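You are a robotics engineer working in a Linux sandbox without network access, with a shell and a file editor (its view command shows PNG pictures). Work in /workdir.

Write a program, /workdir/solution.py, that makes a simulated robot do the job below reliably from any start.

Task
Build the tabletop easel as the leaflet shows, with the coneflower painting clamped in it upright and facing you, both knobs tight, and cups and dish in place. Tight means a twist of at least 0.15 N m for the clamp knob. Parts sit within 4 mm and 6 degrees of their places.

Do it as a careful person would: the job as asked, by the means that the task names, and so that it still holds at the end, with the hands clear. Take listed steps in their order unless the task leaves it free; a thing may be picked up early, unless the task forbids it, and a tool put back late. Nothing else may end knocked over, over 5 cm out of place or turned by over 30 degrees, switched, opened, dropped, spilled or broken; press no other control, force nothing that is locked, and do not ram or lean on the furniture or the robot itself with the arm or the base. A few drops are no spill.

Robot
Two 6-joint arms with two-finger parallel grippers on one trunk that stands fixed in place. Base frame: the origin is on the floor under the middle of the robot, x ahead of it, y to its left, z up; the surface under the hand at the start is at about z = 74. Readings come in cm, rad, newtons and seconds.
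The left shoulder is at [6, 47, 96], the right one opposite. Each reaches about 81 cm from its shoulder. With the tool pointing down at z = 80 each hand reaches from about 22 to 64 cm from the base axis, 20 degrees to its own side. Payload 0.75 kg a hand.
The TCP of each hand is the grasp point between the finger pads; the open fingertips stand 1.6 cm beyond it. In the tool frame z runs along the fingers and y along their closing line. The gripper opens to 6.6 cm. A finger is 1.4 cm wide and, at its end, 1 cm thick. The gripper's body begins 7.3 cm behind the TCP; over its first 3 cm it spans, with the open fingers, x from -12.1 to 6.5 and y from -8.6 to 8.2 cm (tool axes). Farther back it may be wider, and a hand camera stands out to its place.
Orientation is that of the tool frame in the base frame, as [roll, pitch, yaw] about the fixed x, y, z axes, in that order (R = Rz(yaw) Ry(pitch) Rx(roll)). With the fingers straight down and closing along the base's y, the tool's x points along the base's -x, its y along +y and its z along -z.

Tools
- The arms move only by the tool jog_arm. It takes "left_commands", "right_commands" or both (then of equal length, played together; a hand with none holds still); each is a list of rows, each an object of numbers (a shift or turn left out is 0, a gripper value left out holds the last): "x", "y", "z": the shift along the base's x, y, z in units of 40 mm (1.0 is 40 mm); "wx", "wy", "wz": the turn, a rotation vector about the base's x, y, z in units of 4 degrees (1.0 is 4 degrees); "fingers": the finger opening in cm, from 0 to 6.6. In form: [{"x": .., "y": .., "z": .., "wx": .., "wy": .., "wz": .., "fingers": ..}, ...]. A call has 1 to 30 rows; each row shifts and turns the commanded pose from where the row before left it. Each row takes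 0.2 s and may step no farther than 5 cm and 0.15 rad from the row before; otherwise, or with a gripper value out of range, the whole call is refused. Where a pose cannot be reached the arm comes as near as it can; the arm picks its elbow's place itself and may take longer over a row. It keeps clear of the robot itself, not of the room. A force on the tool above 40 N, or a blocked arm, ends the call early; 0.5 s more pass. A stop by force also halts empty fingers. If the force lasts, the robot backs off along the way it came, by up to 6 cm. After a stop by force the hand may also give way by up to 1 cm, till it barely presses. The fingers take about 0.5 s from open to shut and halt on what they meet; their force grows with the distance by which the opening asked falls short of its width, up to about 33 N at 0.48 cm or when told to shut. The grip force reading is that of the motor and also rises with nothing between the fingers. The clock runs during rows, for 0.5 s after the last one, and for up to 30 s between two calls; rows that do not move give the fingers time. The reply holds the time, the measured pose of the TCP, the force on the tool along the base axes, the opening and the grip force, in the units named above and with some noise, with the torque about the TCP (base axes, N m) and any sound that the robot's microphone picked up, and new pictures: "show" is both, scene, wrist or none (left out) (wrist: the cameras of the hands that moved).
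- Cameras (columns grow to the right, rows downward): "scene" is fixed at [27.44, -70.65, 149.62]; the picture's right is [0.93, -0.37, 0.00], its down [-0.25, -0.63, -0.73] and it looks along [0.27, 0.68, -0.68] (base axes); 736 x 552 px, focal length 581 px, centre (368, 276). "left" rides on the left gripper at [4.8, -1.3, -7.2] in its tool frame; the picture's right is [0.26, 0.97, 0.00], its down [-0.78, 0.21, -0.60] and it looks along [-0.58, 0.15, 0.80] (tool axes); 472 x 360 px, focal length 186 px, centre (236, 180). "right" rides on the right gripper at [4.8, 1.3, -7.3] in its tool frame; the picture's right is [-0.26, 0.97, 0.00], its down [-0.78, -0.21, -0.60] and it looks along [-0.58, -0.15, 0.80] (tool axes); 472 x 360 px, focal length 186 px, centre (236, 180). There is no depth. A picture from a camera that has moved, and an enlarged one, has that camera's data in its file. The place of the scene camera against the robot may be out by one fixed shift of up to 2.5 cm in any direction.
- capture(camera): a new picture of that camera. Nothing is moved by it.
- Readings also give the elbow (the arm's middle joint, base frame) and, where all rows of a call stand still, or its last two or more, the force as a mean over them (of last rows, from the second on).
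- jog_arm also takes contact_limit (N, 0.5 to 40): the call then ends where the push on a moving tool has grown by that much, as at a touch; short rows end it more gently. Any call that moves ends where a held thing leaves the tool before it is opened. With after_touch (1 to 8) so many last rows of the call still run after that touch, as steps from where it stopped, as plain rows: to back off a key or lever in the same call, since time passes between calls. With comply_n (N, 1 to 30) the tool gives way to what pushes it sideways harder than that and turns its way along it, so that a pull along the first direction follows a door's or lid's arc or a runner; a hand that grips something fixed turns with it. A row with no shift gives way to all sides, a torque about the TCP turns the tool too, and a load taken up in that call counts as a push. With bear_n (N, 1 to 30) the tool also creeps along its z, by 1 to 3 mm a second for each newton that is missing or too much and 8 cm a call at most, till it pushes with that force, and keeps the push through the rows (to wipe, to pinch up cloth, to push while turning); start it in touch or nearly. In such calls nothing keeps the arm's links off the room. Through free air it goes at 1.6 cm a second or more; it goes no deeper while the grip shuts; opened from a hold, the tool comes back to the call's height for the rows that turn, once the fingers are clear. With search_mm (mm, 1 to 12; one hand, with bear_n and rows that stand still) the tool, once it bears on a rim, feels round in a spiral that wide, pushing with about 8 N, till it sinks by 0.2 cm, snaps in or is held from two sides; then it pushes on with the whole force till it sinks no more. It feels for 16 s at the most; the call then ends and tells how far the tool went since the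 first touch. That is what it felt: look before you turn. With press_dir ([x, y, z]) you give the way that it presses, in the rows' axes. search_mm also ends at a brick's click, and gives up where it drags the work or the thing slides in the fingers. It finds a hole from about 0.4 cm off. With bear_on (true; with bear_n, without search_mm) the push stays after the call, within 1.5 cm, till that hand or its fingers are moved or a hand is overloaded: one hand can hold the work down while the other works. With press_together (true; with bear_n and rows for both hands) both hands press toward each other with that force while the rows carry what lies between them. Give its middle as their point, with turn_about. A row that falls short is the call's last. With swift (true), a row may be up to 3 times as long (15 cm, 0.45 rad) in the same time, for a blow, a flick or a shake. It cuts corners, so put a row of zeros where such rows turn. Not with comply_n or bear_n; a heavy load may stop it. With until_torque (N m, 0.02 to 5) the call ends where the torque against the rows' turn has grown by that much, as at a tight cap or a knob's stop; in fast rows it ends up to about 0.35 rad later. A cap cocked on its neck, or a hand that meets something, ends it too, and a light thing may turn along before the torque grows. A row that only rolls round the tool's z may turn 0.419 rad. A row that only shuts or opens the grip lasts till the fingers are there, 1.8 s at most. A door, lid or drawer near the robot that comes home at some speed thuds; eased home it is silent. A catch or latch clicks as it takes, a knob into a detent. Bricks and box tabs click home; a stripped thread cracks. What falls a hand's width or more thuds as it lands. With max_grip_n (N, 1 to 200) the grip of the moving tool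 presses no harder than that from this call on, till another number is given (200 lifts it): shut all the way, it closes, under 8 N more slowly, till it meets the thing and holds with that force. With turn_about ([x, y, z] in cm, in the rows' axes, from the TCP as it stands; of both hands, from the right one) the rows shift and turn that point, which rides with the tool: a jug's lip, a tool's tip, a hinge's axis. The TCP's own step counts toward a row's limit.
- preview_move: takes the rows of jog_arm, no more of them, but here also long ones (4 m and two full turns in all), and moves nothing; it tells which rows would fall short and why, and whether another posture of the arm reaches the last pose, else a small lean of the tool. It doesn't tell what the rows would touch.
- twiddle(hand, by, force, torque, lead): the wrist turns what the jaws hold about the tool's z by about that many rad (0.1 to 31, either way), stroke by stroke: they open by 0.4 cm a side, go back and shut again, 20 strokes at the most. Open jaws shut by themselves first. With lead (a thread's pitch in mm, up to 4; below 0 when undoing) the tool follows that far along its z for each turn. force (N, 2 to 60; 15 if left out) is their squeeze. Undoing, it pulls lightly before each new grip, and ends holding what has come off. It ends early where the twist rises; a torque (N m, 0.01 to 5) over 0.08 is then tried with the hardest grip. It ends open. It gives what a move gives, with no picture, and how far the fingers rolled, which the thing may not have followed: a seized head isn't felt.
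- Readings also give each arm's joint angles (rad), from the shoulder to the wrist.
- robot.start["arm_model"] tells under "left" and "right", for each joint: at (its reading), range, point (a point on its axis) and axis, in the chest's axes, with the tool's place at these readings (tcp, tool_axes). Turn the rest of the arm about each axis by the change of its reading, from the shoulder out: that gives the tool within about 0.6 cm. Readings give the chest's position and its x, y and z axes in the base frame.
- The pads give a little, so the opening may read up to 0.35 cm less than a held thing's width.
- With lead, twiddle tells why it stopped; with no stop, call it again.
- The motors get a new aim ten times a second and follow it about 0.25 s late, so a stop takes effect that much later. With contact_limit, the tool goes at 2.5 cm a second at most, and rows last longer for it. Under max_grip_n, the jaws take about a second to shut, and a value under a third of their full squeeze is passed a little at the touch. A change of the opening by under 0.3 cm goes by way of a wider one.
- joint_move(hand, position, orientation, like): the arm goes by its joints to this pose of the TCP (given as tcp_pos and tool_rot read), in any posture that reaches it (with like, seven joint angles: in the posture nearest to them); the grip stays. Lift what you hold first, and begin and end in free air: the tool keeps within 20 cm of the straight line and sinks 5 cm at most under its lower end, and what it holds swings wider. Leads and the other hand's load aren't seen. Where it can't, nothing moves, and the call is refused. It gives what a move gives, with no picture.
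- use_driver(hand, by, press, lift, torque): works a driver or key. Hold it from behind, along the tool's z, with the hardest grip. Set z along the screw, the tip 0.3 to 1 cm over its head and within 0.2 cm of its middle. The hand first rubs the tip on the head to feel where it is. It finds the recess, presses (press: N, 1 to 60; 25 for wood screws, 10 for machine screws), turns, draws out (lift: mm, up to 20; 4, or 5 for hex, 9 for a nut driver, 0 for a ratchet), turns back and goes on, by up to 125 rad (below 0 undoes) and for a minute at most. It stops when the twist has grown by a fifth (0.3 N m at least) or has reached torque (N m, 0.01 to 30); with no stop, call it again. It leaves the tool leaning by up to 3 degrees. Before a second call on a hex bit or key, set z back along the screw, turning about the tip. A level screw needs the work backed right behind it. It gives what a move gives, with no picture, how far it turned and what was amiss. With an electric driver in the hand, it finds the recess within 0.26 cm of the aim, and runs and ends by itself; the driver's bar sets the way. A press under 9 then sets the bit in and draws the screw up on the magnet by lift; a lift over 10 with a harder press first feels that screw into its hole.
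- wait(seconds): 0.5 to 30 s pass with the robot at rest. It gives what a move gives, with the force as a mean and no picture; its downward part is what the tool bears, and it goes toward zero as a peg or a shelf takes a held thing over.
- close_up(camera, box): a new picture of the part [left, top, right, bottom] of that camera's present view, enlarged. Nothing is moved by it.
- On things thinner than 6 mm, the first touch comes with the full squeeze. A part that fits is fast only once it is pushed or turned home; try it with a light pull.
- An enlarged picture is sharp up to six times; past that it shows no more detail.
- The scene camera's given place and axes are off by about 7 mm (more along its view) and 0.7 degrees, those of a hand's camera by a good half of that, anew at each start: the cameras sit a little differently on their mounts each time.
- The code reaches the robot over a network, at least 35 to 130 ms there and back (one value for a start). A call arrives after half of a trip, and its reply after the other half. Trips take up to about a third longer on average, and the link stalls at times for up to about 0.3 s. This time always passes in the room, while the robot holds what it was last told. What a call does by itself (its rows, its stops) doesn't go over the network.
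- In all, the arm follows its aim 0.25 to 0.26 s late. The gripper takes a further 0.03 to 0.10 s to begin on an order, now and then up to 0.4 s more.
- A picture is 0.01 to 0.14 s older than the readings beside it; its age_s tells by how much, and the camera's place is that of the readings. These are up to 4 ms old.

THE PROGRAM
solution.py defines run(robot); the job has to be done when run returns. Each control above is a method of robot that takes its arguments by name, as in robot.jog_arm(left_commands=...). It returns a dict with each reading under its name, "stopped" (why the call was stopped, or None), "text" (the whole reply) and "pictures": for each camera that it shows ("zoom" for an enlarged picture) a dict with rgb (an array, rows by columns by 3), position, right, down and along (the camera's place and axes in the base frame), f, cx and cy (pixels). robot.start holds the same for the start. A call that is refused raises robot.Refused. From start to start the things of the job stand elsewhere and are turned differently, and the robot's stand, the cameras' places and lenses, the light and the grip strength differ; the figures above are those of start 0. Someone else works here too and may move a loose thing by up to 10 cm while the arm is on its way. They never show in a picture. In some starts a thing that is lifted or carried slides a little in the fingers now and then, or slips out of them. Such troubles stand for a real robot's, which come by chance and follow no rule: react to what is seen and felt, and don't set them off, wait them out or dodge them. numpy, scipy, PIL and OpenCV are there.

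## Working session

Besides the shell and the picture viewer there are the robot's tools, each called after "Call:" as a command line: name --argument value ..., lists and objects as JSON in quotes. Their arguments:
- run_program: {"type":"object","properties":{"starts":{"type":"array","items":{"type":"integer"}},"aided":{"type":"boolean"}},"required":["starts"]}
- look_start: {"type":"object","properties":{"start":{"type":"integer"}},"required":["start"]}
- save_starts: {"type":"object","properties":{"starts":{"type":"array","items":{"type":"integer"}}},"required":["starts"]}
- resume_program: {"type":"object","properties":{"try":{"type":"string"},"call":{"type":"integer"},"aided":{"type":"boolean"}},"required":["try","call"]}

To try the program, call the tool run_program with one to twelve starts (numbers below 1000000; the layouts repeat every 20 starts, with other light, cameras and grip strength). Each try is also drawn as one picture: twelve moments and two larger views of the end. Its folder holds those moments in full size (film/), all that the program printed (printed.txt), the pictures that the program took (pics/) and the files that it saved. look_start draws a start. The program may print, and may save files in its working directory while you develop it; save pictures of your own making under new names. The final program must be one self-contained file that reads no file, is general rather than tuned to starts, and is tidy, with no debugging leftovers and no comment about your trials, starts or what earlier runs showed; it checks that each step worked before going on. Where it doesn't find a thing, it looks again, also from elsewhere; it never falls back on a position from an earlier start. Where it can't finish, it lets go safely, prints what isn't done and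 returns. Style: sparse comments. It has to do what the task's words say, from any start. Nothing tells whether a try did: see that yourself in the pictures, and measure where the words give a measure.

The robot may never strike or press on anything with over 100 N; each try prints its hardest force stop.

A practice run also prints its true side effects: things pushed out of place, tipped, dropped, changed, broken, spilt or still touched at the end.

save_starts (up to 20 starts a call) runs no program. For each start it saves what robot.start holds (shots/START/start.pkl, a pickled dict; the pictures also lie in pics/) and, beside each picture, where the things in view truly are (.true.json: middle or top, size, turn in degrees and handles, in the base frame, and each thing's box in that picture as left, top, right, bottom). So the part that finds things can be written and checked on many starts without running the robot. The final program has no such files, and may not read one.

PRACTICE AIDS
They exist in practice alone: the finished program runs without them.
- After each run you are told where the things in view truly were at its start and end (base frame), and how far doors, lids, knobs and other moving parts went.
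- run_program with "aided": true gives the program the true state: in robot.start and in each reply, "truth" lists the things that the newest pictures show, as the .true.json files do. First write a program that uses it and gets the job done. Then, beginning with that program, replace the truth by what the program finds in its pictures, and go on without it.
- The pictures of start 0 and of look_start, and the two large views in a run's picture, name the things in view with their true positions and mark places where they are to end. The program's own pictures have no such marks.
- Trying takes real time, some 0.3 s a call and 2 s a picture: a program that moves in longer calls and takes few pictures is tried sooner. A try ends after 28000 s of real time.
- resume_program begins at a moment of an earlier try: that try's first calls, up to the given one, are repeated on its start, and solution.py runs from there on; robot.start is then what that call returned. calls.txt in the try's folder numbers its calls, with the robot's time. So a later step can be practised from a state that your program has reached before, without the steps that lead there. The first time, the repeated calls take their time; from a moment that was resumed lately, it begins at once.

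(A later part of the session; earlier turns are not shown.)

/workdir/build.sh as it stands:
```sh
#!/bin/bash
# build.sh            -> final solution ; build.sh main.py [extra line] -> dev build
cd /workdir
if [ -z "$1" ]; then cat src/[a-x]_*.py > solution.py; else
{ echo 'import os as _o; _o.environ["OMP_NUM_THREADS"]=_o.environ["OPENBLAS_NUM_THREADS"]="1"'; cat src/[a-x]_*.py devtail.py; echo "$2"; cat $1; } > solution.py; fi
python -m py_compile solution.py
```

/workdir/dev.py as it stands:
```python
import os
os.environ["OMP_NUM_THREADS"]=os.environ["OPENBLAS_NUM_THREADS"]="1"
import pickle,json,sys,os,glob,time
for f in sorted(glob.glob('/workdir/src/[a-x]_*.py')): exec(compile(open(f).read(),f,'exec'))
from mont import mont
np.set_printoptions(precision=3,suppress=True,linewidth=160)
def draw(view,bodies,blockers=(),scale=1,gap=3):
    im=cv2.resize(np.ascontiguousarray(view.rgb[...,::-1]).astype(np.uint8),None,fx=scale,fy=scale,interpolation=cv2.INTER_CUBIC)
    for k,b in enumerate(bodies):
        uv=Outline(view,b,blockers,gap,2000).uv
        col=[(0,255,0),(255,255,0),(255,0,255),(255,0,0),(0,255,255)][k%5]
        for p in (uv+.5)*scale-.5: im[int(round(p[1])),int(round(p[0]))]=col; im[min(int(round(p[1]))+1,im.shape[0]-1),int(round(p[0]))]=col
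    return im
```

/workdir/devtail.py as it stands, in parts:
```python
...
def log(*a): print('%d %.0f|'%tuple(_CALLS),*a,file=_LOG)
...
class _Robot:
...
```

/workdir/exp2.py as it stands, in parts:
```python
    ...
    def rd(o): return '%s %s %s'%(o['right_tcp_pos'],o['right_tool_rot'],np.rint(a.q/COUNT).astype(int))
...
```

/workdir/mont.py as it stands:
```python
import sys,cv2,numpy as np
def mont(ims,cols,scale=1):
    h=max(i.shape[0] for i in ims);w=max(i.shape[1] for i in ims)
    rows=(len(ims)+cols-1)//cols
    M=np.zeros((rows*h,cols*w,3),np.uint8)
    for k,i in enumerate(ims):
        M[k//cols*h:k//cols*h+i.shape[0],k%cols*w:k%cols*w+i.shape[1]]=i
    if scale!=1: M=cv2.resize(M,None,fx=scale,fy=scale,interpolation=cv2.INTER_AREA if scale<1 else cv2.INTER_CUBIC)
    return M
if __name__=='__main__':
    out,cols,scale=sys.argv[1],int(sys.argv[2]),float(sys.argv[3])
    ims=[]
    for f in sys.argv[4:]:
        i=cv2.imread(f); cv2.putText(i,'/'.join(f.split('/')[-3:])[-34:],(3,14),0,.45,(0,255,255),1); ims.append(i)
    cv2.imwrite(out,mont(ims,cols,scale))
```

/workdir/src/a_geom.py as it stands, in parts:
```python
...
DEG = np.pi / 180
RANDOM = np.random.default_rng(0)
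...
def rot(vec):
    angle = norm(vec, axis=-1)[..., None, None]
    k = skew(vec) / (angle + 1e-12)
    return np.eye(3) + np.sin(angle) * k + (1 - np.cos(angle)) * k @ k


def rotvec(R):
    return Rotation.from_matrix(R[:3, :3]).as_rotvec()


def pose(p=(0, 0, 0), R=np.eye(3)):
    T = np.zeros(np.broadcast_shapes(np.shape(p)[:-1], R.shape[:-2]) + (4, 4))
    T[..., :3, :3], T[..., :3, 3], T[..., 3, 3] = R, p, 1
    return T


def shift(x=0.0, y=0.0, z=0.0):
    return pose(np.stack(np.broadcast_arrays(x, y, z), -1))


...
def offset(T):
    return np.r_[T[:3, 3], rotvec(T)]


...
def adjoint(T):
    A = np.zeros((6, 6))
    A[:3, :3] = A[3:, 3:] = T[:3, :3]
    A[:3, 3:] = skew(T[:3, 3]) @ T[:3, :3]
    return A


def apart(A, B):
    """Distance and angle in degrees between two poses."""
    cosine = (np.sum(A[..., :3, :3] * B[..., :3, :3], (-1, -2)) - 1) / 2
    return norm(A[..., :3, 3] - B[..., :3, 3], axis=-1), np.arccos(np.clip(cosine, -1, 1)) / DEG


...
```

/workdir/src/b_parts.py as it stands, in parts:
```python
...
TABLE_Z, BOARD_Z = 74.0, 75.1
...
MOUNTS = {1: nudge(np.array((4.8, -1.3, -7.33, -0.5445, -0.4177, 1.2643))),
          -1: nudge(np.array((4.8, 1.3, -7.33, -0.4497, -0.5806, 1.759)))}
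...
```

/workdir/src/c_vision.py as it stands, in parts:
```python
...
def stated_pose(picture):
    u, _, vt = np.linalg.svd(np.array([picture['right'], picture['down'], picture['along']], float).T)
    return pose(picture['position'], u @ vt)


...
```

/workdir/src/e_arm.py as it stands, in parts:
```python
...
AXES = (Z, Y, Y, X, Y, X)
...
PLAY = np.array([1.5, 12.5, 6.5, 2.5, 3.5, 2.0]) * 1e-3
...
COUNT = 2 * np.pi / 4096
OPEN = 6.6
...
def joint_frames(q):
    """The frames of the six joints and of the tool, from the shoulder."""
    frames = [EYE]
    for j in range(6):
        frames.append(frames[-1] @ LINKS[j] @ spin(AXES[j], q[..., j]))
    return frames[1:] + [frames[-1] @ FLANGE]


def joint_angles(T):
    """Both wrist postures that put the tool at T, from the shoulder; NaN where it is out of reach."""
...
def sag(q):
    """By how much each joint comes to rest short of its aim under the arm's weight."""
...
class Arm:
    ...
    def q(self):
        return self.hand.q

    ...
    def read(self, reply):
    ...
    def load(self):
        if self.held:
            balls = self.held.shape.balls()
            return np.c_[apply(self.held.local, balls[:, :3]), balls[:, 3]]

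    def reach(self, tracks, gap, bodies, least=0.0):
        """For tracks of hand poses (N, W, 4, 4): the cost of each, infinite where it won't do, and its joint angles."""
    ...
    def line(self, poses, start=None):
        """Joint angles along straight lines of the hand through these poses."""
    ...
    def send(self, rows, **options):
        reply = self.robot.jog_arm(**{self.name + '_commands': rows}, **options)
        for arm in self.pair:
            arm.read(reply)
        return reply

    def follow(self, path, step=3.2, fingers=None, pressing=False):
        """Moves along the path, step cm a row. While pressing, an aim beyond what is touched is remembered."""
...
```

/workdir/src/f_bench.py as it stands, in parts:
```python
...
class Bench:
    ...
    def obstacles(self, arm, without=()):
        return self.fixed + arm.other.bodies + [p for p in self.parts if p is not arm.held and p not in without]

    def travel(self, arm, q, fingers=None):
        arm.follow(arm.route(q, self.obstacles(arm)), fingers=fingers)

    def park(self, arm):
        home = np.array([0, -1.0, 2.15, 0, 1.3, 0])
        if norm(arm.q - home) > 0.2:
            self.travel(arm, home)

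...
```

Call:
run_program --starts '[0]' --aided true

```text
start 0: the program ran to its end; ended at 42 s after 55 calls; force stops 0; side effects: none; picture: runs/008_start0/film.png
truly, at the start (base frame, cm): easel base middle [44.8, -6.0, 78.3], turned -90.0 degrees; easel upright middle [48.7, 13.9, 76.6], turned -90.0 degrees; stop peg middle [55.1, -36.0, 76.8], turned 53.0 degrees; water cup middle [62.4, 38.9, 75.8], turned 91.0 degrees; easel upright middle [48.7, 8.9, 76.6], turned -90.0 degrees; stop peg middle [66.4, -11.7, 75.8], turned -93.0 degrees; water cup middle [68.1, 14.9, 76.5], turned 41.0 degrees; easel ledge middle [37.4, -29.5, 76.2], turned -90.0 degrees; coneflower painting middle [44.5, 26.7, 76.7], turned -90.0 degrees; top clamp middle [45.7, -33.0, 76.6], turned -81.0 degrees; head rail middle [73.9, -31.7, 74.6], turned 51.0 degrees; porcelain dish middle [59.1, -23.1, 76.0], turned 12.0 degrees; clamp knob middle [59.4, -9.2, 75.9], turned -13.0 degrees; clamp knob middle [60.2, -30.7, 75.9], turned 39.0 degrees; easel board middle [50.5, -6.0, 75.6], turned -90.0 degrees
truly, at the end (base frame, cm): easel base middle [44.8, -6.0, 78.3], turned -90.0 degrees; easel upright middle [48.7, 13.9, 76.6], turned -90.0 degrees; stop peg middle [55.1, -36.0, 76.8], turned 53.0 degrees; water cup middle [62.4, 38.9, 75.8], turned 91.0 degrees; easel upright middle [48.7, 8.9, 76.6], turned -90.0 degrees; stop peg middle [66.4, -11.7, 75.8], turned -93.0 degrees; water cup middle [68.1, 14.9, 76.5], turned 41.0 degrees; easel ledge middle [37.4, -29.5, 76.2], turned -90.0 degrees; coneflower painting middle [44.5, 26.7, 76.7], turned -90.0 degrees; top clamp middle [45.7, -33.0, 76.6], turned -81.0 degrees; head rail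 middle [73.9, -31.7, 74.6], turned 51.0 degrees; porcelain dish middle [59.1, -23.1, 76.0], turned 12.0 degrees; clamp knob middle [59.4, -9.2, 75.9], turned -13.0 degrees; clamp knob middle [60.2, -30.7, 75.9], turned 39.0 degrees; easel board middle [50.5, -6.0, 75.6], turned -90.0 degrees
```

```bash
cd /workdir; cat runs/008_start0/log.txt | cut -d'|' -f2- | cut -c1-400
```

```text
 [32.03, -14.84, 103.85] [-3.129, -0.009, -3.138] [ 580  127  905    0 1025  577]
 zero [32.04, -14.84, 103.85] [-3.129, -0.009, -3.138] [ 580  127  905    0 1025  577]
 zero [32.04, -14.84, 103.85] [-3.129, -0.009, -3.138] [ 580  127  905    0 1025  577]
 zero [32.04, -14.84, 103.85] [-3.129, -0.009, -3.138] [ 580  127  905    0 1025  577]
 right hand would fall short: row 2 (row 2: the arm is stretched; short by 103.7 cm and 0.0 rad; no clear posture reaches the last pose from here)
 wz [32.04, -14.84, 103.85] [-3.129, -0.009, -3.138] [ 580  127  905    0 1025  577]
 wz [32.04, -14.84, 103.85] [-3.129, -0.009, -3.138] [ 580  127  905    0 1025  577]
 wz [32.04, -14.84, 103.85] [-3.129, -0.009, -3.138] [ 580  127  905    0 1025  577]
 wz [32.05, -14.85, 103.84] [-3.129, -0.009, -3.134] [ 580  127  905   -1 1025  576]
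 wz [32.05, -14.85, 103.84] [-3.129, -0.009, -3.134] [ 580  127  905   -1 1025  576]
 wz [32.05, -14.85, 103.84] [-3.129, -0.009, -3.134] [ 580  127  905   -1 1025  576]
 wz [32.05, -14.85, 103.84] [-3.129, -0.009, -3.134] [ 580  127  905   -1 1025  576]
 wz [32.05, -14.85, 103.84] [-3.129, -0.009, -3.134] [ 580  127  905   -1 1025  576]
 wz [32.03, -14.83, 103.84] [-3.129, -0.009, -3.128] [ 580  127  905    0 1025  571]
 wz [32.02, -14.82, 103.85] [-3.129, -0.009, -3.124] [ 581  127  905    0 1025  569]
 wz [32.02, -14.82, 103.85] [-3.129, -0.009, -3.124] [ 581  127  905    0 1025  569]
 wz [32.02, -14.82, 103.85] [-3.129, -0.009, -3.124] [ 581  127  905    0 1025  569]
 wz [32.02, -14.82, 103.84] [-3.129, -0.009, -3.124] [ 581  127  905    0 1025  569]
 wz [32.02, -14.82, 103.84] [-3.129, -0.009, -3.123] [ 581  127  905    0 1025  568]
 wz [32.03, -14.83, 103.84] [-3.13, -0.009, -3.119] [ 581  127  905    0 1024  565]
 wz [32.03, -14.83, 103.84] [-3.13, -0.009, -3.119] [ 581  127  905    0 1024  565]
 x [32.03, -14.83, 103.84] [-3.13, -0.009, -3.119] [ 581  127  905    0 1024  565]
 x [32.03, -14.83, 103.84] [-3.13, -0.009, -3.119] [ 581  127  905    0 1024  565]
 x [32.03, -14.83, 103.84] [-3.13, -0.009, -3.119] [ 581  127  905    0 1024  565]
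 x [32.03, -14.83, 103.85] [-3.13, -0.009, -3.119] [ 581  128  905    0 1025  565]
 x [32.03, -14.82, 103.85] [-3.129, -0.009, -3.116] [ 581  128  905    0 1025  563]
 x [32.04, -14.82, 103.85] [-3.129, -0.009, -3.116] [ 581  128  905   -1 1025  563]
 x [32.04, -14.82, 103.85] [-3.129, -0.009, -3.116] [ 581  128  905   -1 1025  563]
 x [32.04, -14.82, 103.86] [-3.129, -0.009, -3.116] [ 581  128  905   -1 1025  563]
 x [32.04, -14.82, 103.86] [-3.129, -0.009, -3.116] [ 581  128  905   -1 1025  563]
 x [32.05, -14.82, 103.86] [-3.129, -0.009, -3.114] [ 581  128  905   -1 1025  562]
 x [32.06, -14.82, 103.86] [-3.129, -0.009, -3.114] [ 581  128  905   -1 1025  562]
 x [32.06, -14.82, 103.87] [-3.129, -0.009, -3.114] [ 581  128  905   -1 1025  562]
 x [32.07, -14.82, 103.87] [-3.129, -0.007, -3.114] [ 581  128  905   -1 1025  562]
 x [32.07, -14.82, 103.87] [-3.129, -0.007, -3.114] [ 581  128  905   -1 1025  562]
 wy [32.22, -14.95, 103.89] [-3.131, -0.009, -3.114] [ 577  128  905    0 1025  557]
 wy [32.23, -14.95, 103.9] [-3.131, -0.009, -3.114] [ 577  128  904    1 1025  557]
 wy [32.23, -14.94, 103.91] [-3.131, -0.009, -3.114] [ 577  128  904    1 1025  557]
 wy [32.24, -14.93, 103.91] [-3.131, -0.009, -3.114] [ 577  128  904    1 1025  557]
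 wy [32.24, -14.93, 103.92] [-3.131, -0.009, -3.114] [ 577  128  904    1 1025  557]
 wy [32.24, -14.92, 103.93] [-3.131, -0.009, -3.114] [ 577  128  902    1 1025  557]
 wy [32.11, -14.83, 103.98] [-3.129, -0.023, -3.114] [ 576  133  896    7 1035  557]
 wy [32.12, -14.83, 103.99] [-3.129, -0.023, -3.114] [ 576  133  896    7 1035  557]
 wy [32.19, -14.85, 103.97] [-3.129, -0.023, -3.114] [ 574  133  894    7 1035  556]
 wy [32.2, -14.84, 103.97] [-3.129, -0.023, -3.114] [ 574  134  894    7 1035  556]
 wy [32.2, -14.84, 103.98] [-3.129, -0.023, -3.114] [ 574  134  894    7 1035  556]
 wy [32.2, -14.83, 103.98] [-3.131, -0.023, -3.114] [ 574  134  894    7 1035  556]
 jm [34.95, -19.99, 99.04] [2.932, 0.089, 2.812] [ 481    2 1186   18  713  684]
 jm [34.98, -20.01, 98.98] [2.927, 0.087, 2.807] [ 480    1 1190   20  708  684]
 jm [34.97, -20.02, 98.98] [2.927, 0.087, 2.807] [ 480    0 1190   20  708  684]
 jm [34.96, -20.01, 98.98] [2.925, 0.087, 2.807] [ 480    0 1190   22  708  684]
 jm [34.96, -20.01, 98.99] [2.925, 0.087, 2.807] [ 480    0 1190   22  708  684]
 jm [34.95, -20.01, 99.0] [2.925, 0.087, 2.807] [ 480    0 1190   22  708  684]
 zero [34.95, -20.01, 99.0] [2.925, 0.087, 2.807] [ 480    0 1190   22  708  684]
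 zero [34.95, -20.01, 99.01] [2.925, 0.087, 2.807] [ 480    0 1190   22  708  684]
 zero [34.95, -20.01, 99.01] [2.925, 0.087, 2.807] [ 480    0 1190   22  708  684]
```

```bash
cd /workdir; cat > t7.py <<'E'
from dev import *
from scipy.optimize import least_squares
for st in (1,14):
  s,L=pickle.load(open(f'runs/006_start{st}/log.pkl','rb'))
  for h,side in(('left',1),('right',-1)):
    if (st,h)==(14,'right'): continue
    sg=np.array([-side,1,1,-side,1,-side]); sh=shift(6,47*side,96)
    P=[x for x in L if x[1]==h and x[0] in('pose','park','up')][:32]
    R0=Rotation.from_euler('xyz',s[h+'_tool_rot']).as_matrix(); rd=np.array([np.delete(x[4][h+'_joint angles'],2)*sg for x in P]); d=np.sign(np.diff(rd,axis=0)); big=np.abs(np.diff(rd,axis=0))>.03
    S=sag(rd); pos=np.array([x[3][:3,3] for x in P]); RR=np.array([x[3][:3,:3]@R0.T for x in P])
    # orientation only: predicted command from readings
    Tc=sh@joint_frames(rd[1:]+S[1:]+PLAY*d)[6]; ok=big[:,1:3].all(1)
    ec=Rotation.from_matrix(Tc[:,:3,:3]).as_euler('xyz')
    print(st,h,s[h+'_tool_rot'],s[h+'_tcp_pos'])
    for mode in ('none','euler','quat','rv'):
        best=[]
        for k in range(4000):
            init=np.array([np.pi,0,np.pi])+RANDOM.normal(size=3)*.004
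            R=Rotation.from_matrix(RR[1:]@Rotation.from_euler('xyz',init).as_matrix())
            if mode=='euler': R=Rotation.from_euler('xyz',R.as_euler('xyz').round(2))
            if mode=='quat': R=Rotation.from_quat(R.as_quat().round(2))
            if mode=='rv': R=Rotation.from_rotvec(R.as_rotvec().round(2))
            e=(R.inv()*Rotation.from_matrix(Tc[:,:3,:3])).as_rotvec()[ok]
            best.append((np.sqrt((e**2).mean())*1000,*init))
        print('   ',mode,np.array(sorted(best)[:2]).round(4).tolist())
    print('   pos',(Tc[:,:3,3]-pos[1:])[ok].mean(0)+s[h+'_tcp_pos'],(Tc[:,:3,3]-pos[1:])[ok].std(0))
E
python t7.py
```

```text
1 left [3.131, -0.01, 3.14] [30.82, 17.28, 107.81]
    none [[2.8198, 3.1447, 0.0013, 3.139], [2.8231, 3.1446, 0.0008, 3.1393]]
    euler [[3.7741, 3.1465, 0.0025, 3.1384], [3.7741, 3.1466, 0.002, 3.1381]]
    quat [[6.2589, 3.1447, 0.0014, 3.1401], [6.2916, 3.1466, 0.0014, 3.1418]]
    rv [[3.449, 3.1424, 0.0015, 3.1384], [3.5044, 3.1433, 0.0018, 3.1391]]
   pos [ 30.823  17.355 108.462] [0.073 0.092 0.121]
1 right [-3.129, -0.009, -3.138] [33.03, -12.3, 102.51]
    none [[2.9004, 3.1368, 0.0038, 3.1456], [2.9068, 3.1373, 0.0043, 3.145]]
    euler [[3.8738, 3.1379, 0.0039, 3.1452], [3.9077, 3.1386, 0.0037, 3.1446]]
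    quat [[6.6248, 3.1372, 0.002, 3.1453], [6.6248, 3.1379, 0.0023, 3.145]]
    rv [[3.6821, 3.1376, 0.0045, 3.1455], [3.7066, 3.1363, 0.0052, 3.1453]]
   pos [ 33.079 -12.318 103.362] [0.069 0.081 0.112]
14 left [3.133, -0.012, 3.138] [40.28, 23.44, 102.48]
    none [[3.1129, 3.1424, 0.0032, 3.1359], [3.131, 3.1434, 0.0037, 3.1363]]
    euler [[4.1615, 3.1423, 0.0006, 3.136], [4.1632, 3.1424, 0.0025, 3.1372]]
    quat [[6.1841, 3.1407, 0.0032, 3.14], [6.1841, 3.1409, 0.003, 3.1397]]
    rv [[3.8283, 3.1418, 0.0006, 3.1355], [3.8414, 3.1414, 0.001, 3.1352]]
   pos [ 40.364  23.474 103.251] [0.146 0.11  0.105]
```

```bash
cd /workdir; cat > t8.py <<'E'
from dev import *
OUT=pickle.load(open('cal.pkl','rb'))
W=np.array([1/.1]*3+[1/(.2*DEG)]*3)
for (st,h),R in OUT.items():
    side=1 if h=='left' else -1; sg=np.array([-side,1,1,-side,1,-side]); sh=shift(6,47*side,96)
    for sel in ('pose','j'):
      P=[x for x in R if x[0].startswith(sel)]
      if not P: continue
      for mode in ('fk','tcp','cam'):
        A=[];E=[]
        for x in P:
            o=x[3]; q=np.delete(o[h+'_joint angles'],2)*sg; F=joint_frames(q)
            T={'fk':sh@F[6],'tcp':pose(o[h+'_tcp_pos'],Rotation.from_euler('xyz',o[h+'_tool_rot']).as_matrix()),'cam':x[4]}[mode]
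            J=np.array([adjoint(inv(F[6])@f)[:,3:]@ax for f,ax in zip(F,AXES)]).T
            A.append(np.hstack([J,np.eye(6),adjoint(inv(F[6]))])); E.append(offset(inv(T)@x[5]))
        A=np.array(A);E=np.array(E); Aw=(A*W[:,None]).reshape(-1,18); c=np.linalg.solve(Aw.T@Aw+1e-1*np.eye(18),Aw.T@(E*W).ravel()); r=E-A@c
        print(st,h,sel,mode,np.median(np.abs(r),0)*1.48*[1,1,1,57,57,57])
E
python t8.py
cat > exp2.py <<'E'
def run(robot):
    robot=_Robot(robot); b=Bench(robot); b.board.local=shift(50,-6,BOARD_Z); a=b.arms[1]; b.park(b.arms[0])
    T=pose((46,-22,92),rot(Z*.5)@rot(Y*2.7)); c,q=a.reach(T[None,None],OPEN,b.obstacles(a)); b.travel(a,q[0,0])
    def row(A,B): return dict(zip(('x','y','z','wx','wy','wz'),map(float,np.r_[(B-A)[:3,3]/4,rotvec(B@inv(A))/DEG/4])))
    fk=lambda q:joint_frames(q)[6]
    for mode in ('none','sh22','sh12','roll25','roll12','jm'):
        E=[]; t0=_CALLS[1]
        for k in range(9):
            d=RANDOM.normal(size=3)*(.1,.3,.8)[k%3]; q=a.line(pose(d)@T)[-1]; es=[]
            for i in range(3):
                t=np.where(np.abs(q-a.q)>.7*COUNT,q,a.q); c0=a.q+sag(a.q)+a.lead
                lead=np.where(t!=a.q,np.sign(t-a.q)*PLAY,a.lead); c=t+sag(t)+lead
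                if mode=='jm':
                    C=a.shoulder.local@fk(c); a.read(robot.joint_move(hand='right',position=[float(v) for v in C[:3,3]],orientation=[float(v) for v in Rotation.from_matrix(C[:3,:3]).as_euler('xyz')],like=[float(v) for v in np.insert(c*a.signs,2,0)]))
                else:
                    w=np.zeros(6)
                    if mode[:2]=='sh': w[1]=-np.sign(lead[1]+1e-9)*int(mode[2:])*1e-3
                    if mode[:4]=='roll': w[5]=-np.sign(lead[5]+1e-9)*int(mode[4:])*1e-3
                    a.send([row(fk(c0),fk(c+w)),row(fk(c+w),fk(c)),{}])
                a.lead=np.clip(c-sag(a.q)-a.q,-PLAY,PLAY)
                es.append(np.r_[apart(a.T,a.fk(q)),(a.q-q)/COUNT])
            E.append(es); log(' ',mode,*[np.rint(e[2:]).astype(int) for e in es])
        log('RES',mode,(_CALLS[1]-t0)/27,'\n',np.sqrt((np.array(E)**2).mean(0)))
E
./build.sh exp2.py
```

```text
1 left pose fk [0.063 0.075 0.095 0.143 0.18  0.092]
1 left pose tcp [0.055 0.068 0.058 0.127 0.138 0.093]
1 left pose cam [0.068 0.058 0.073 0.107 0.138 0.094]
1 right pose fk [0.053 0.054 0.036 0.125 0.118 0.066]
1 right pose tcp [0.047 0.051 0.036 0.112 0.111 0.05 ]
1 right pose cam [0.054 0.058 0.044 0.129 0.127 0.057]
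1 right j fk [0.038 0.04  0.036 0.06  0.061 0.065]
1 right j tcp [0.009 0.009 0.022 0.032 0.052 0.027]
1 right j cam [0.022 0.009 0.025 0.018 0.033 0.019]
14 left pose fk [0.062 0.065 0.062 0.138 0.175 0.104]
14 left pose tcp [0.049 0.065 0.069 0.142 0.148 0.089]
14 left pose cam [0.037 0.047 0.065 0.124 0.15  0.112]
14 right pose fk [0.078 0.057 0.091 0.197 0.154 0.107]
14 right pose tcp [0.068 0.062 0.085 0.232 0.172 0.103]
14 right pose cam [0.066 0.059 0.092 0.203 0.15  0.091]
14 right j fk [0.03  0.029 0.035 0.037 0.051 0.046]
14 right j tcp [0.013 0.015 0.013 0.048 0.055 0.053]
14 right j cam [0.017 0.017 0.023 0.016 0.035 0.014]
```

Call:
run_program --starts '[0]' --aided true

```text
start 0: the program ran to its end; ended at 187 s after 164 calls; force stops 0; side effects: none; picture: runs/009_start0/film.png
truly, at the start (base frame, cm): easel base middle [44.8, -6.0, 78.3], turned -90.0 degrees; easel upright middle [48.7, 13.9, 76.6], turned -90.0 degrees; stop peg middle [55.1, -36.0, 76.8], turned 53.0 degrees; water cup middle [62.4, 38.9, 75.8], turned 91.0 degrees; easel upright middle [48.7, 8.9, 76.6], turned -90.0 degrees; stop peg middle [66.4, -11.7, 75.8], turned -93.0 degrees; water cup middle [68.1, 14.9, 76.5], turned 41.0 degrees; easel ledge middle [37.4, -29.5, 76.2], turned -90.0 degrees; coneflower painting middle [44.5, 26.7, 76.7], turned -90.0 degrees; top clamp middle [45.7, -33.0, 76.6], turned -81.0 degrees; head rail middle [73.9, -31.7, 74.6], turned 51.0 degrees; porcelain dish middle [59.1, -23.1, 76.0], turned 12.0 degrees; clamp knob middle [59.4, -9.2, 75.9], turned -13.0 degrees; clamp knob middle [60.2, -30.7, 75.9], turned 39.0 degrees; easel board middle [50.5, -6.0, 75.6], turned -90.0 degrees
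truly, at the end (base frame, cm): easel base middle [44.8, -6.0, 78.3], turned -90.0 degrees; easel upright middle [48.7, 13.9, 76.6], turned -90.0 degrees; stop peg middle [55.1, -36.0, 76.8], turned 53.0 degrees; water cup middle [62.4, 38.9, 75.8], turned 91.0 degrees; easel upright middle [48.7, 8.9, 76.6], turned -90.0 degrees; stop peg middle [66.4, -11.7, 75.8], turned -93.0 degrees; water cup middle [68.1, 14.9, 76.5], turned 41.0 degrees; easel ledge middle [37.4, -29.5, 76.2], turned -90.0 degrees; coneflower painting middle [44.5, 26.7, 76.7], turned -90.0 degrees; top clamp middle [45.7, -33.0, 76.6], turned -81.0 degrees; head rail middle [73.9, -31.7, 74.6], turned 51.0 degrees; porcelain dish middle [59.1, -23.1, 76.0], turned 12.0 degrees; clamp knob middle [59.4, -9.2, 75.9], turned -13.0 degrees; clamp knob middle [60.2, -30.7, 75.9], turned 39.0 degrees; easel board middle [50.5, -6.0, 75.6], turned -90.0 degrees
```

```bash
cd /workdir; grep -A3 RES runs/009_start0/log.txt | cut -d'|' -f2- | cut -c1-400;  grep -E " (sh22|jm) \[" runs/009_start0/log.txt | cut -d'|' -f2-
```

```text
 RES none 1.1777777777777778 
 [[0.24 0.36 1.99 1.19 3.   3.06 3.71 3.23]
 [0.14 0.24 1.07 1.17 2.14 2.6  1.88 3.42]
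 [0.16 0.36 0.99 1.38 1.4  2.66 2.48 4.25]]
--
 RES sh22 1.1814814814814814 
 [[0.17 0.32 2.19 1.   2.25 4.07 2.74 5.12]
 [0.15 0.3  1.36 1.34 2.6  2.2  2.69 3.2 ]
 [0.15 0.31 1.09 1.42 2.53 1.97 3.25 3.45]]
--
 RES sh12 1.1740740740740743 
 [[0.21 0.3  1.59 1.24 2.54 1.91 2.51 2.45]
 [0.18 0.27 1.44 1.62 3.15 2.15 1.86 3.82]
 [0.18 0.35 0.99 1.23 2.84 2.75 2.35 3.76]]
--
 RES roll25 1.1814814814814811 
 [[0.1  0.31 0.62 0.84 1.37 2.67 2.25 4.18]
 [0.14 0.35 0.68 1.76 2.28 1.92 2.7  3.84]
 [0.15 0.33 0.8  1.07 1.14 2.31 1.51 3.93]]
--
 RES roll12 1.1740740740740747 
 [[0.17 0.35 1.45 0.67 2.35 2.54 2.77 2.97]
 [0.14 0.26 1.27 1.46 2.21 2.75 2.46 4.15]
 [0.16 0.4  0.92 1.29 2.22 2.37 2.47 3.71]]
--
 RES jm 0.7925925925925917 
 [[0.1  0.26 1.16 1.16 1.97 2.89 3.06 2.88]
 [0.1  0.21 0.84 0.72 1.79 2.85 2.45 3.01]
 [0.11 0.22 0.98 0.77 1.26 2.47 1.99 2.71]]
   sh22 [ 3  0 -1 -6  3  7] [ 3  0  1 -2 -2  5] [-1 -2  2  0  0 -3]
   sh22 [-2  0  1  5 -3 -5] [-2 -1  3 -2  0 -5] [ 0  2 -2 -2 -2  5]
   sh22 [ 2 -2  4  0 -3  0] [ 1  1 -4  0  1  3] [-1  1 -4  1  1 -1]
   sh22 [ 1  1 -1 -8  2  7] [-1 -3  5  5 -3 -5] [-2  1  0  5  3 -7]
   sh22 [ 2  1  5 -3 -3  7] [ 0  1 -2  2  4 -1] [-1  1 -2  1  0 -1]
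   sh22 [-1 -1 -2  0  5  0] [-1 -1  0 -2  3  2] [-1 -1  3  1 -6 -4]
   sh22 [ 1 -2  0 -1  0  2] [ 2 -1  2  1 -3 -3] [ 1  2 -3 -1  3 -3]
   sh22 [2 0 0 0 1 7] [ 1  0  0 -2 -2  0] [-1  0 -2  2  5 -3]
   sh22 [-4  0  1  3 -2 -2] [ 0  0 -2 -2  2 -1] [ 0 -2 -2 -1  1  1]
   jm [ 1  2 -2 -5  2  4] [ 1  0 -2 -5  2  4] [ 1  0 -2 -4  2  4]
   jm [ 0  0 -1 -3  2  2] [ 0  0 -1 -4  2  4] [ 2  0  1 -4  2  4]
   jm [ 1  1  2 -2 -3  2] [ 1  1  0 -1  0  2] [ 1  0  0 -1  0  2]
   jm [ 1  0  0  0 -1  1] [ 0  0  1  1 -2 -1] [ 0 -1 -2 -2  2 -1]
   jm [ 1  0  1 -3 -4  0] [ 1  0 -1 -1  5  2] [ 1  0  1 -1 -4  2]
   jm [ 0 -1  3 -1 -6  2] [ 0  0  3 -2 -2  3] [ 0  1  1 -2 -1  3]
   jm [ 2  0  3 -5 -3  4] [ 1 -1  2 -4 -2  4] [1 0 0 0 0 1]
   jm [ 1  2 -2 -1  3  1] [ 1  1 -3  1  2 -2] [ 1  1 -2  1  2 -2]
   jm [-1  1 -2  3  2 -5] [-1  1 -1  3  2 -4] [-1  1 -1  3  2 -4]
```

```bash
cd /workdir; cat > exp2.py <<'E'
def run(robot):
    robot=_Robot(robot); b=Bench(robot); b.board.local=shift(50,-6,BOARD_Z); a=b.arms[1]; b.park(b.arms[0])
    q=np.array([.5,.2,1.4,.5,1.0,.6]); a.follow([q]); R=[]
    def row(A,B): return dict(zip(('x','y','z','wx','wy','wz'),map(float,np.r_[(B-A)[:3,3]/4,rotvec(B@inv(A))/DEG/4])))
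    fk=lambda q:joint_frames(q)[6]
    c=a.q+sag(a.q)+a.lead
    for tag,j,steps in (('r',5,[.03]+[.002]*30),('R',5,RANDOM.uniform(.012,.1,14)),('w',0,[.02]+[.0007]*30),('W',0,RANDOM.uniform(.01,.05,14)),('p',4,[.03]+[.0015]*24)):
        for s in steps:
            c2=c+np.eye(6)[j]*s; o=a.send([row(fk(c),fk(c2))]); c=c2; R.append((tag,c,o['right_tcp_pos'],o['right_tool_rot'],a.q))
    _pk.dump(R,open('R.pkl','wb'))
E
./build.sh exp2.py; cat > t9.py <<'E'
from dev import *
R=pickle.load(open('runs/010_start0/R.pkl','rb')); sh=shift(6,-47,96)
im=np.full((900,1500,3),255,np.uint8); cols=[(0,0,0),(0,0,255),(0,160,0),(255,0,0),(255,0,255),(0,160,255)]
Q=[];E=[]
for tag,c,p,e,q in R:
    s=joint_angles(inv(sh)@pose(p,Rotation.from_euler('xyz',e).as_matrix())); s=s[np.argmin(norm(s-q,axis=1))]; Q.append(s-c+sag(q)); E.append(np.r_[np.array(p)-(sh@joint_frames(c)[6])[:3,3]])
Q=np.array(Q)*1000
for j in range(6):
    cv2.line(im,(0,75+150*j),(1500,75+150*j),(200,200,200))
    for i,v in enumerate(Q[:,j]-np.median(Q[:,j])): cv2.circle(im,(10+i*12,int(75+150*j-v*7)),3,cols['rRwWp'.index(R[i][0])],-1)
cv2.imwrite('v/a.png',im)
for r in R[1:31]: print(r[3],np.round(Rotation.from_matrix(joint_frames(r[1])[6][:3,:3]).as_euler('xyz'),3),r[2])
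E
```

```text
(no output)
```

Call:
run_program --starts '[0]' --aided true

```text
start 0: the program ran to its end; ended at 96 s after 117 calls; force stops 0; side effects: none; picture: runs/010_start0/film.png
truly, at the start (base frame, cm): easel base middle [44.8, -6.0, 78.3], turned -90.0 degrees; easel upright middle [48.7, 13.9, 76.6], turned -90.0 degrees; stop peg middle [55.1, -36.0, 76.8], turned 53.0 degrees; water cup middle [62.4, 38.9, 75.8], turned 91.0 degrees; easel upright middle [48.7, 8.9, 76.6], turned -90.0 degrees; stop peg middle [66.4, -11.7, 75.8], turned -93.0 degrees; water cup middle [68.1, 14.9, 76.5], turned 41.0 degrees; easel ledge middle [37.4, -29.5, 76.2], turned -90.0 degrees; coneflower painting middle [44.5, 26.7, 76.7], turned -90.0 degrees; top clamp middle [45.7, -33.0, 76.6], turned -81.0 degrees; head rail middle [73.9, -31.7, 74.6], turned 51.0 degrees; porcelain dish middle [59.1, -23.1, 76.0], turned 12.0 degrees; clamp knob middle [59.4, -9.2, 75.9], turned -13.0 degrees; clamp knob middle [60.2, -30.7, 75.9], turned 39.0 degrees; easel board middle [50.5, -6.0, 75.6], turned -90.0 degrees
truly, at the end (base frame, cm): easel base middle [44.8, -6.0, 78.3], turned -90.0 degrees; easel upright middle [48.7, 13.9, 76.6], turned -90.0 degrees; stop peg middle [55.1, -36.0, 76.8], turned 53.0 degrees; water cup middle [62.4, 38.9, 75.8], turned 91.0 degrees; easel upright middle [48.7, 8.9, 76.6], turned -90.0 degrees; stop peg middle [66.4, -11.7, 75.8], turned -93.0 degrees; water cup middle [68.1, 14.9, 76.5], turned 41.0 degrees; easel ledge middle [37.4, -29.5, 76.2], turned -90.0 degrees; coneflower painting middle [44.5, 26.7, 76.7], turned -90.0 degrees; top clamp middle [45.7, -33.0, 76.6], turned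 -81.0 degrees; head rail middle [73.9, -31.7, 74.6], turned 51.0 degrees; porcelain dish middle [59.1, -23.1, 76.0], turned 12.0 degrees; clamp knob middle [59.4, -9.2, 75.9], turned -13.0 degrees; clamp knob middle [60.2, -30.7, 75.9], turned 39.0 degrees; easel board middle [50.5, -6.0, 75.6], turned -90.0 degrees
```

```bash
cd /workdir; python t9.py
```

```text
[2.437, 0.077, 2.827] [2.419 0.087 2.819] [47.96, -14.88, 107.8]
[2.437, 0.077, 2.827] [2.419 0.086 2.818] [47.96, -14.87, 107.8]
[2.435, 0.072, 2.824] [2.419 0.084 2.816] [47.94, -14.85, 107.77]
[2.435, 0.072, 2.824] [2.419 0.083 2.815] [47.93, -14.85, 107.75]
[2.435, 0.07, 2.822] [2.419 0.082 2.813] [47.93, -14.85, 107.74]
[2.435, 0.07, 2.822] [2.419 0.081 2.812] [47.94, -14.85, 107.74]
[2.435, 0.07, 2.819] [2.419 0.079 2.81 ] [47.99, -14.83, 107.74]
[2.433, 0.067, 2.816] [2.418 0.078 2.809] [47.98, -14.83, 107.73]
[2.433, 0.063, 2.815] [2.418 0.077 2.807] [47.96, -14.82, 107.69]
[2.433, 0.063, 2.815] [2.418 0.075 2.806] [47.95, -14.81, 107.66]
[2.433, 0.063, 2.815] [2.418 0.074 2.804] [47.95, -14.81, 107.66]
[2.433, 0.063, 2.815] [2.418 0.073 2.803] [47.95, -14.82, 107.65]
[2.433, 0.056, 2.808] [2.418 0.071 2.801] [47.95, -14.82, 107.64]
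[2.433, 0.056, 2.806] [2.418 0.07  2.8  ] [47.95, -14.82, 107.63]
[2.433, 0.051, 2.801] [2.418 0.069 2.798] [47.95, -14.82, 107.62]
[2.433, 0.051, 2.801] [2.418 0.067 2.797] [47.95, -14.82, 107.62]
[2.433, 0.051, 2.799] [2.417 0.066 2.795] [47.96, -14.82, 107.61]
[2.433, 0.047, 2.796] [2.417 0.065 2.794] [47.97, -14.82, 107.61]
[2.433, 0.047, 2.795] [2.417 0.063 2.792] [47.95, -14.83, 107.62]
[2.433, 0.047, 2.795] [2.417 0.062 2.791] [47.95, -14.83, 107.6]
[2.433, 0.047, 2.795] [2.417 0.061 2.789] [47.94, -14.83, 107.59]
[2.433, 0.044, 2.791] [2.417 0.059 2.788] [47.94, -14.83, 107.58]
[2.433, 0.044, 2.791] [2.417 0.058 2.786] [47.96, -14.83, 107.58]
[2.433, 0.044, 2.789] [2.417 0.057 2.785] [47.99, -14.86, 107.57]
[2.433, 0.044, 2.789] [2.417 0.055 2.783] [47.99, -14.86, 107.57]
[2.433, 0.038, 2.782] [2.417 0.054 2.782] [48.0, -14.88, 107.55]
[2.435, 0.038, 2.782] [2.417 0.053 2.78 ] [48.0, -14.88, 107.55]
[2.435, 0.038, 2.782] [2.417 0.051 2.779] [48.0, -14.88, 107.54]
[2.435, 0.033, 2.775] [2.416 0.05  2.777] [48.0, -14.89, 107.53]
[2.435, 0.033, 2.775] [2.416 0.049 2.776] [48.0, -14.89, 107.52]
```

View /workdir/v/a.png

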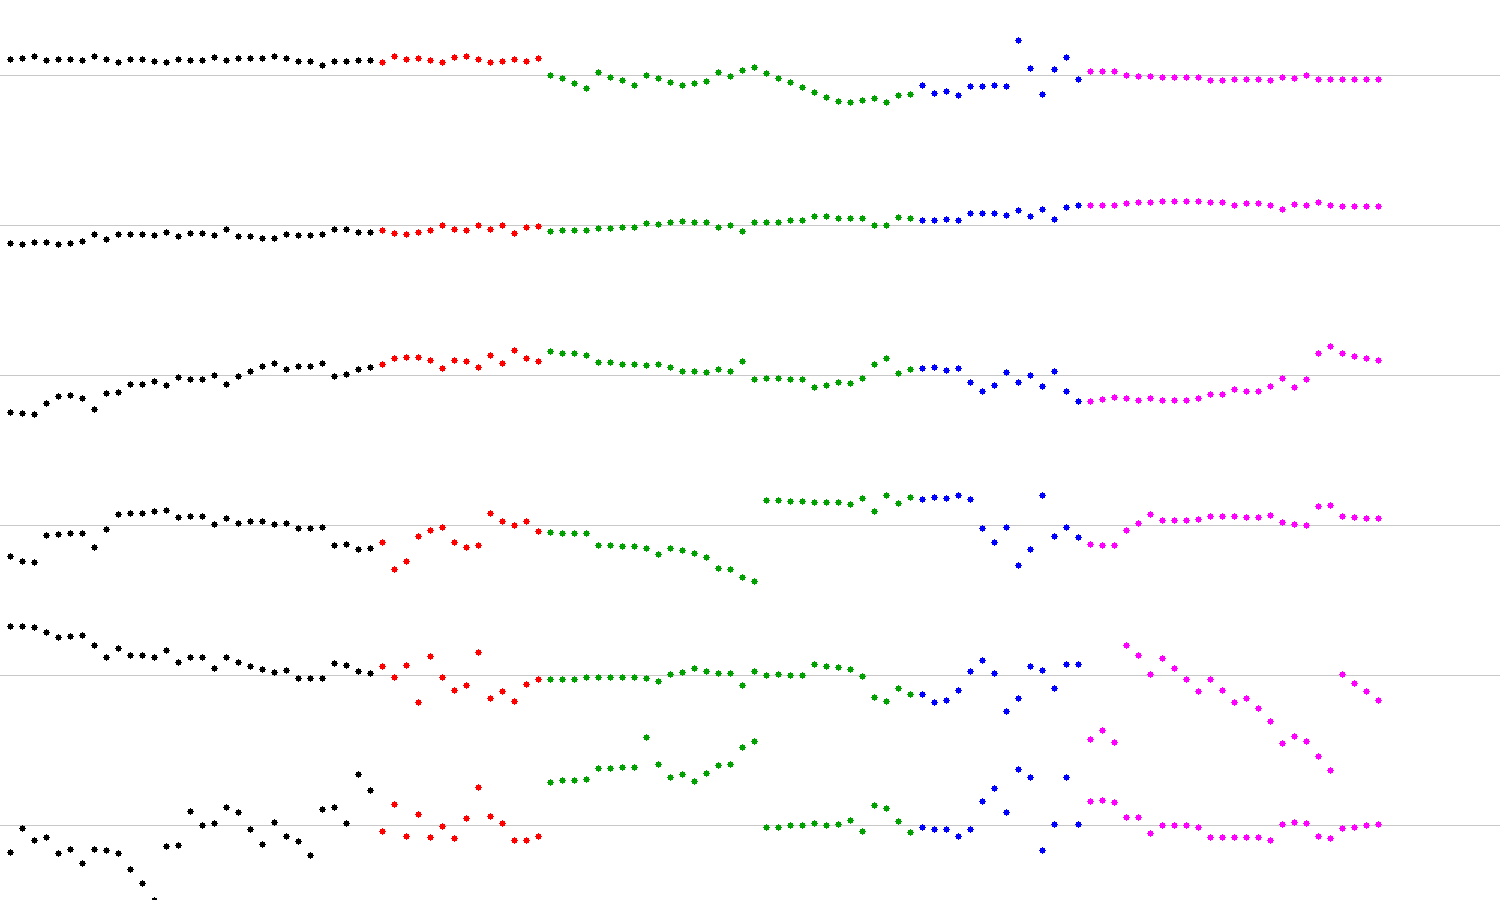

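```bash
cd /workdir
python - <<'E'
from dev import *
for h,s in(('left',1),('right',-1)):
    D=[]
    for i in range(20):
        o=pickle.load(open(f'shots/{i}/start.pkl','rb')); T=pose(o[h+'_tcp_pos'],Rotation.from_euler('xyz',o[h+'_tool_rot']).as_matrix())
        D.append(offset(inv(MOUNTS[s])@inv(T)@stated_pose(o['pictures'][h])))
    print(np.mean(D,0),np.std(D,0))
E
cd runs/007_start0/d; python ../../../mont.py ../../../v/a.png 4 1 18.png 21.png 24.png 30.png 102.png 105.png 108.png 114.png; cd ../../007_start10/d;  python ../../../mont.py ../../../v/b.png 2 1 6.png 7.png 8.png 9.png
```

```text
[ 0.034 -0.028  0.003 -0.    -0.001 -0.   ] [0.037 0.041 0.023 0.001 0.001 0.001]
[-0.028 -0.003 -0.042 -0.001 -0.002 -0.   ] [0.063 0.049 0.04  0.001 0.001 0.001]
```

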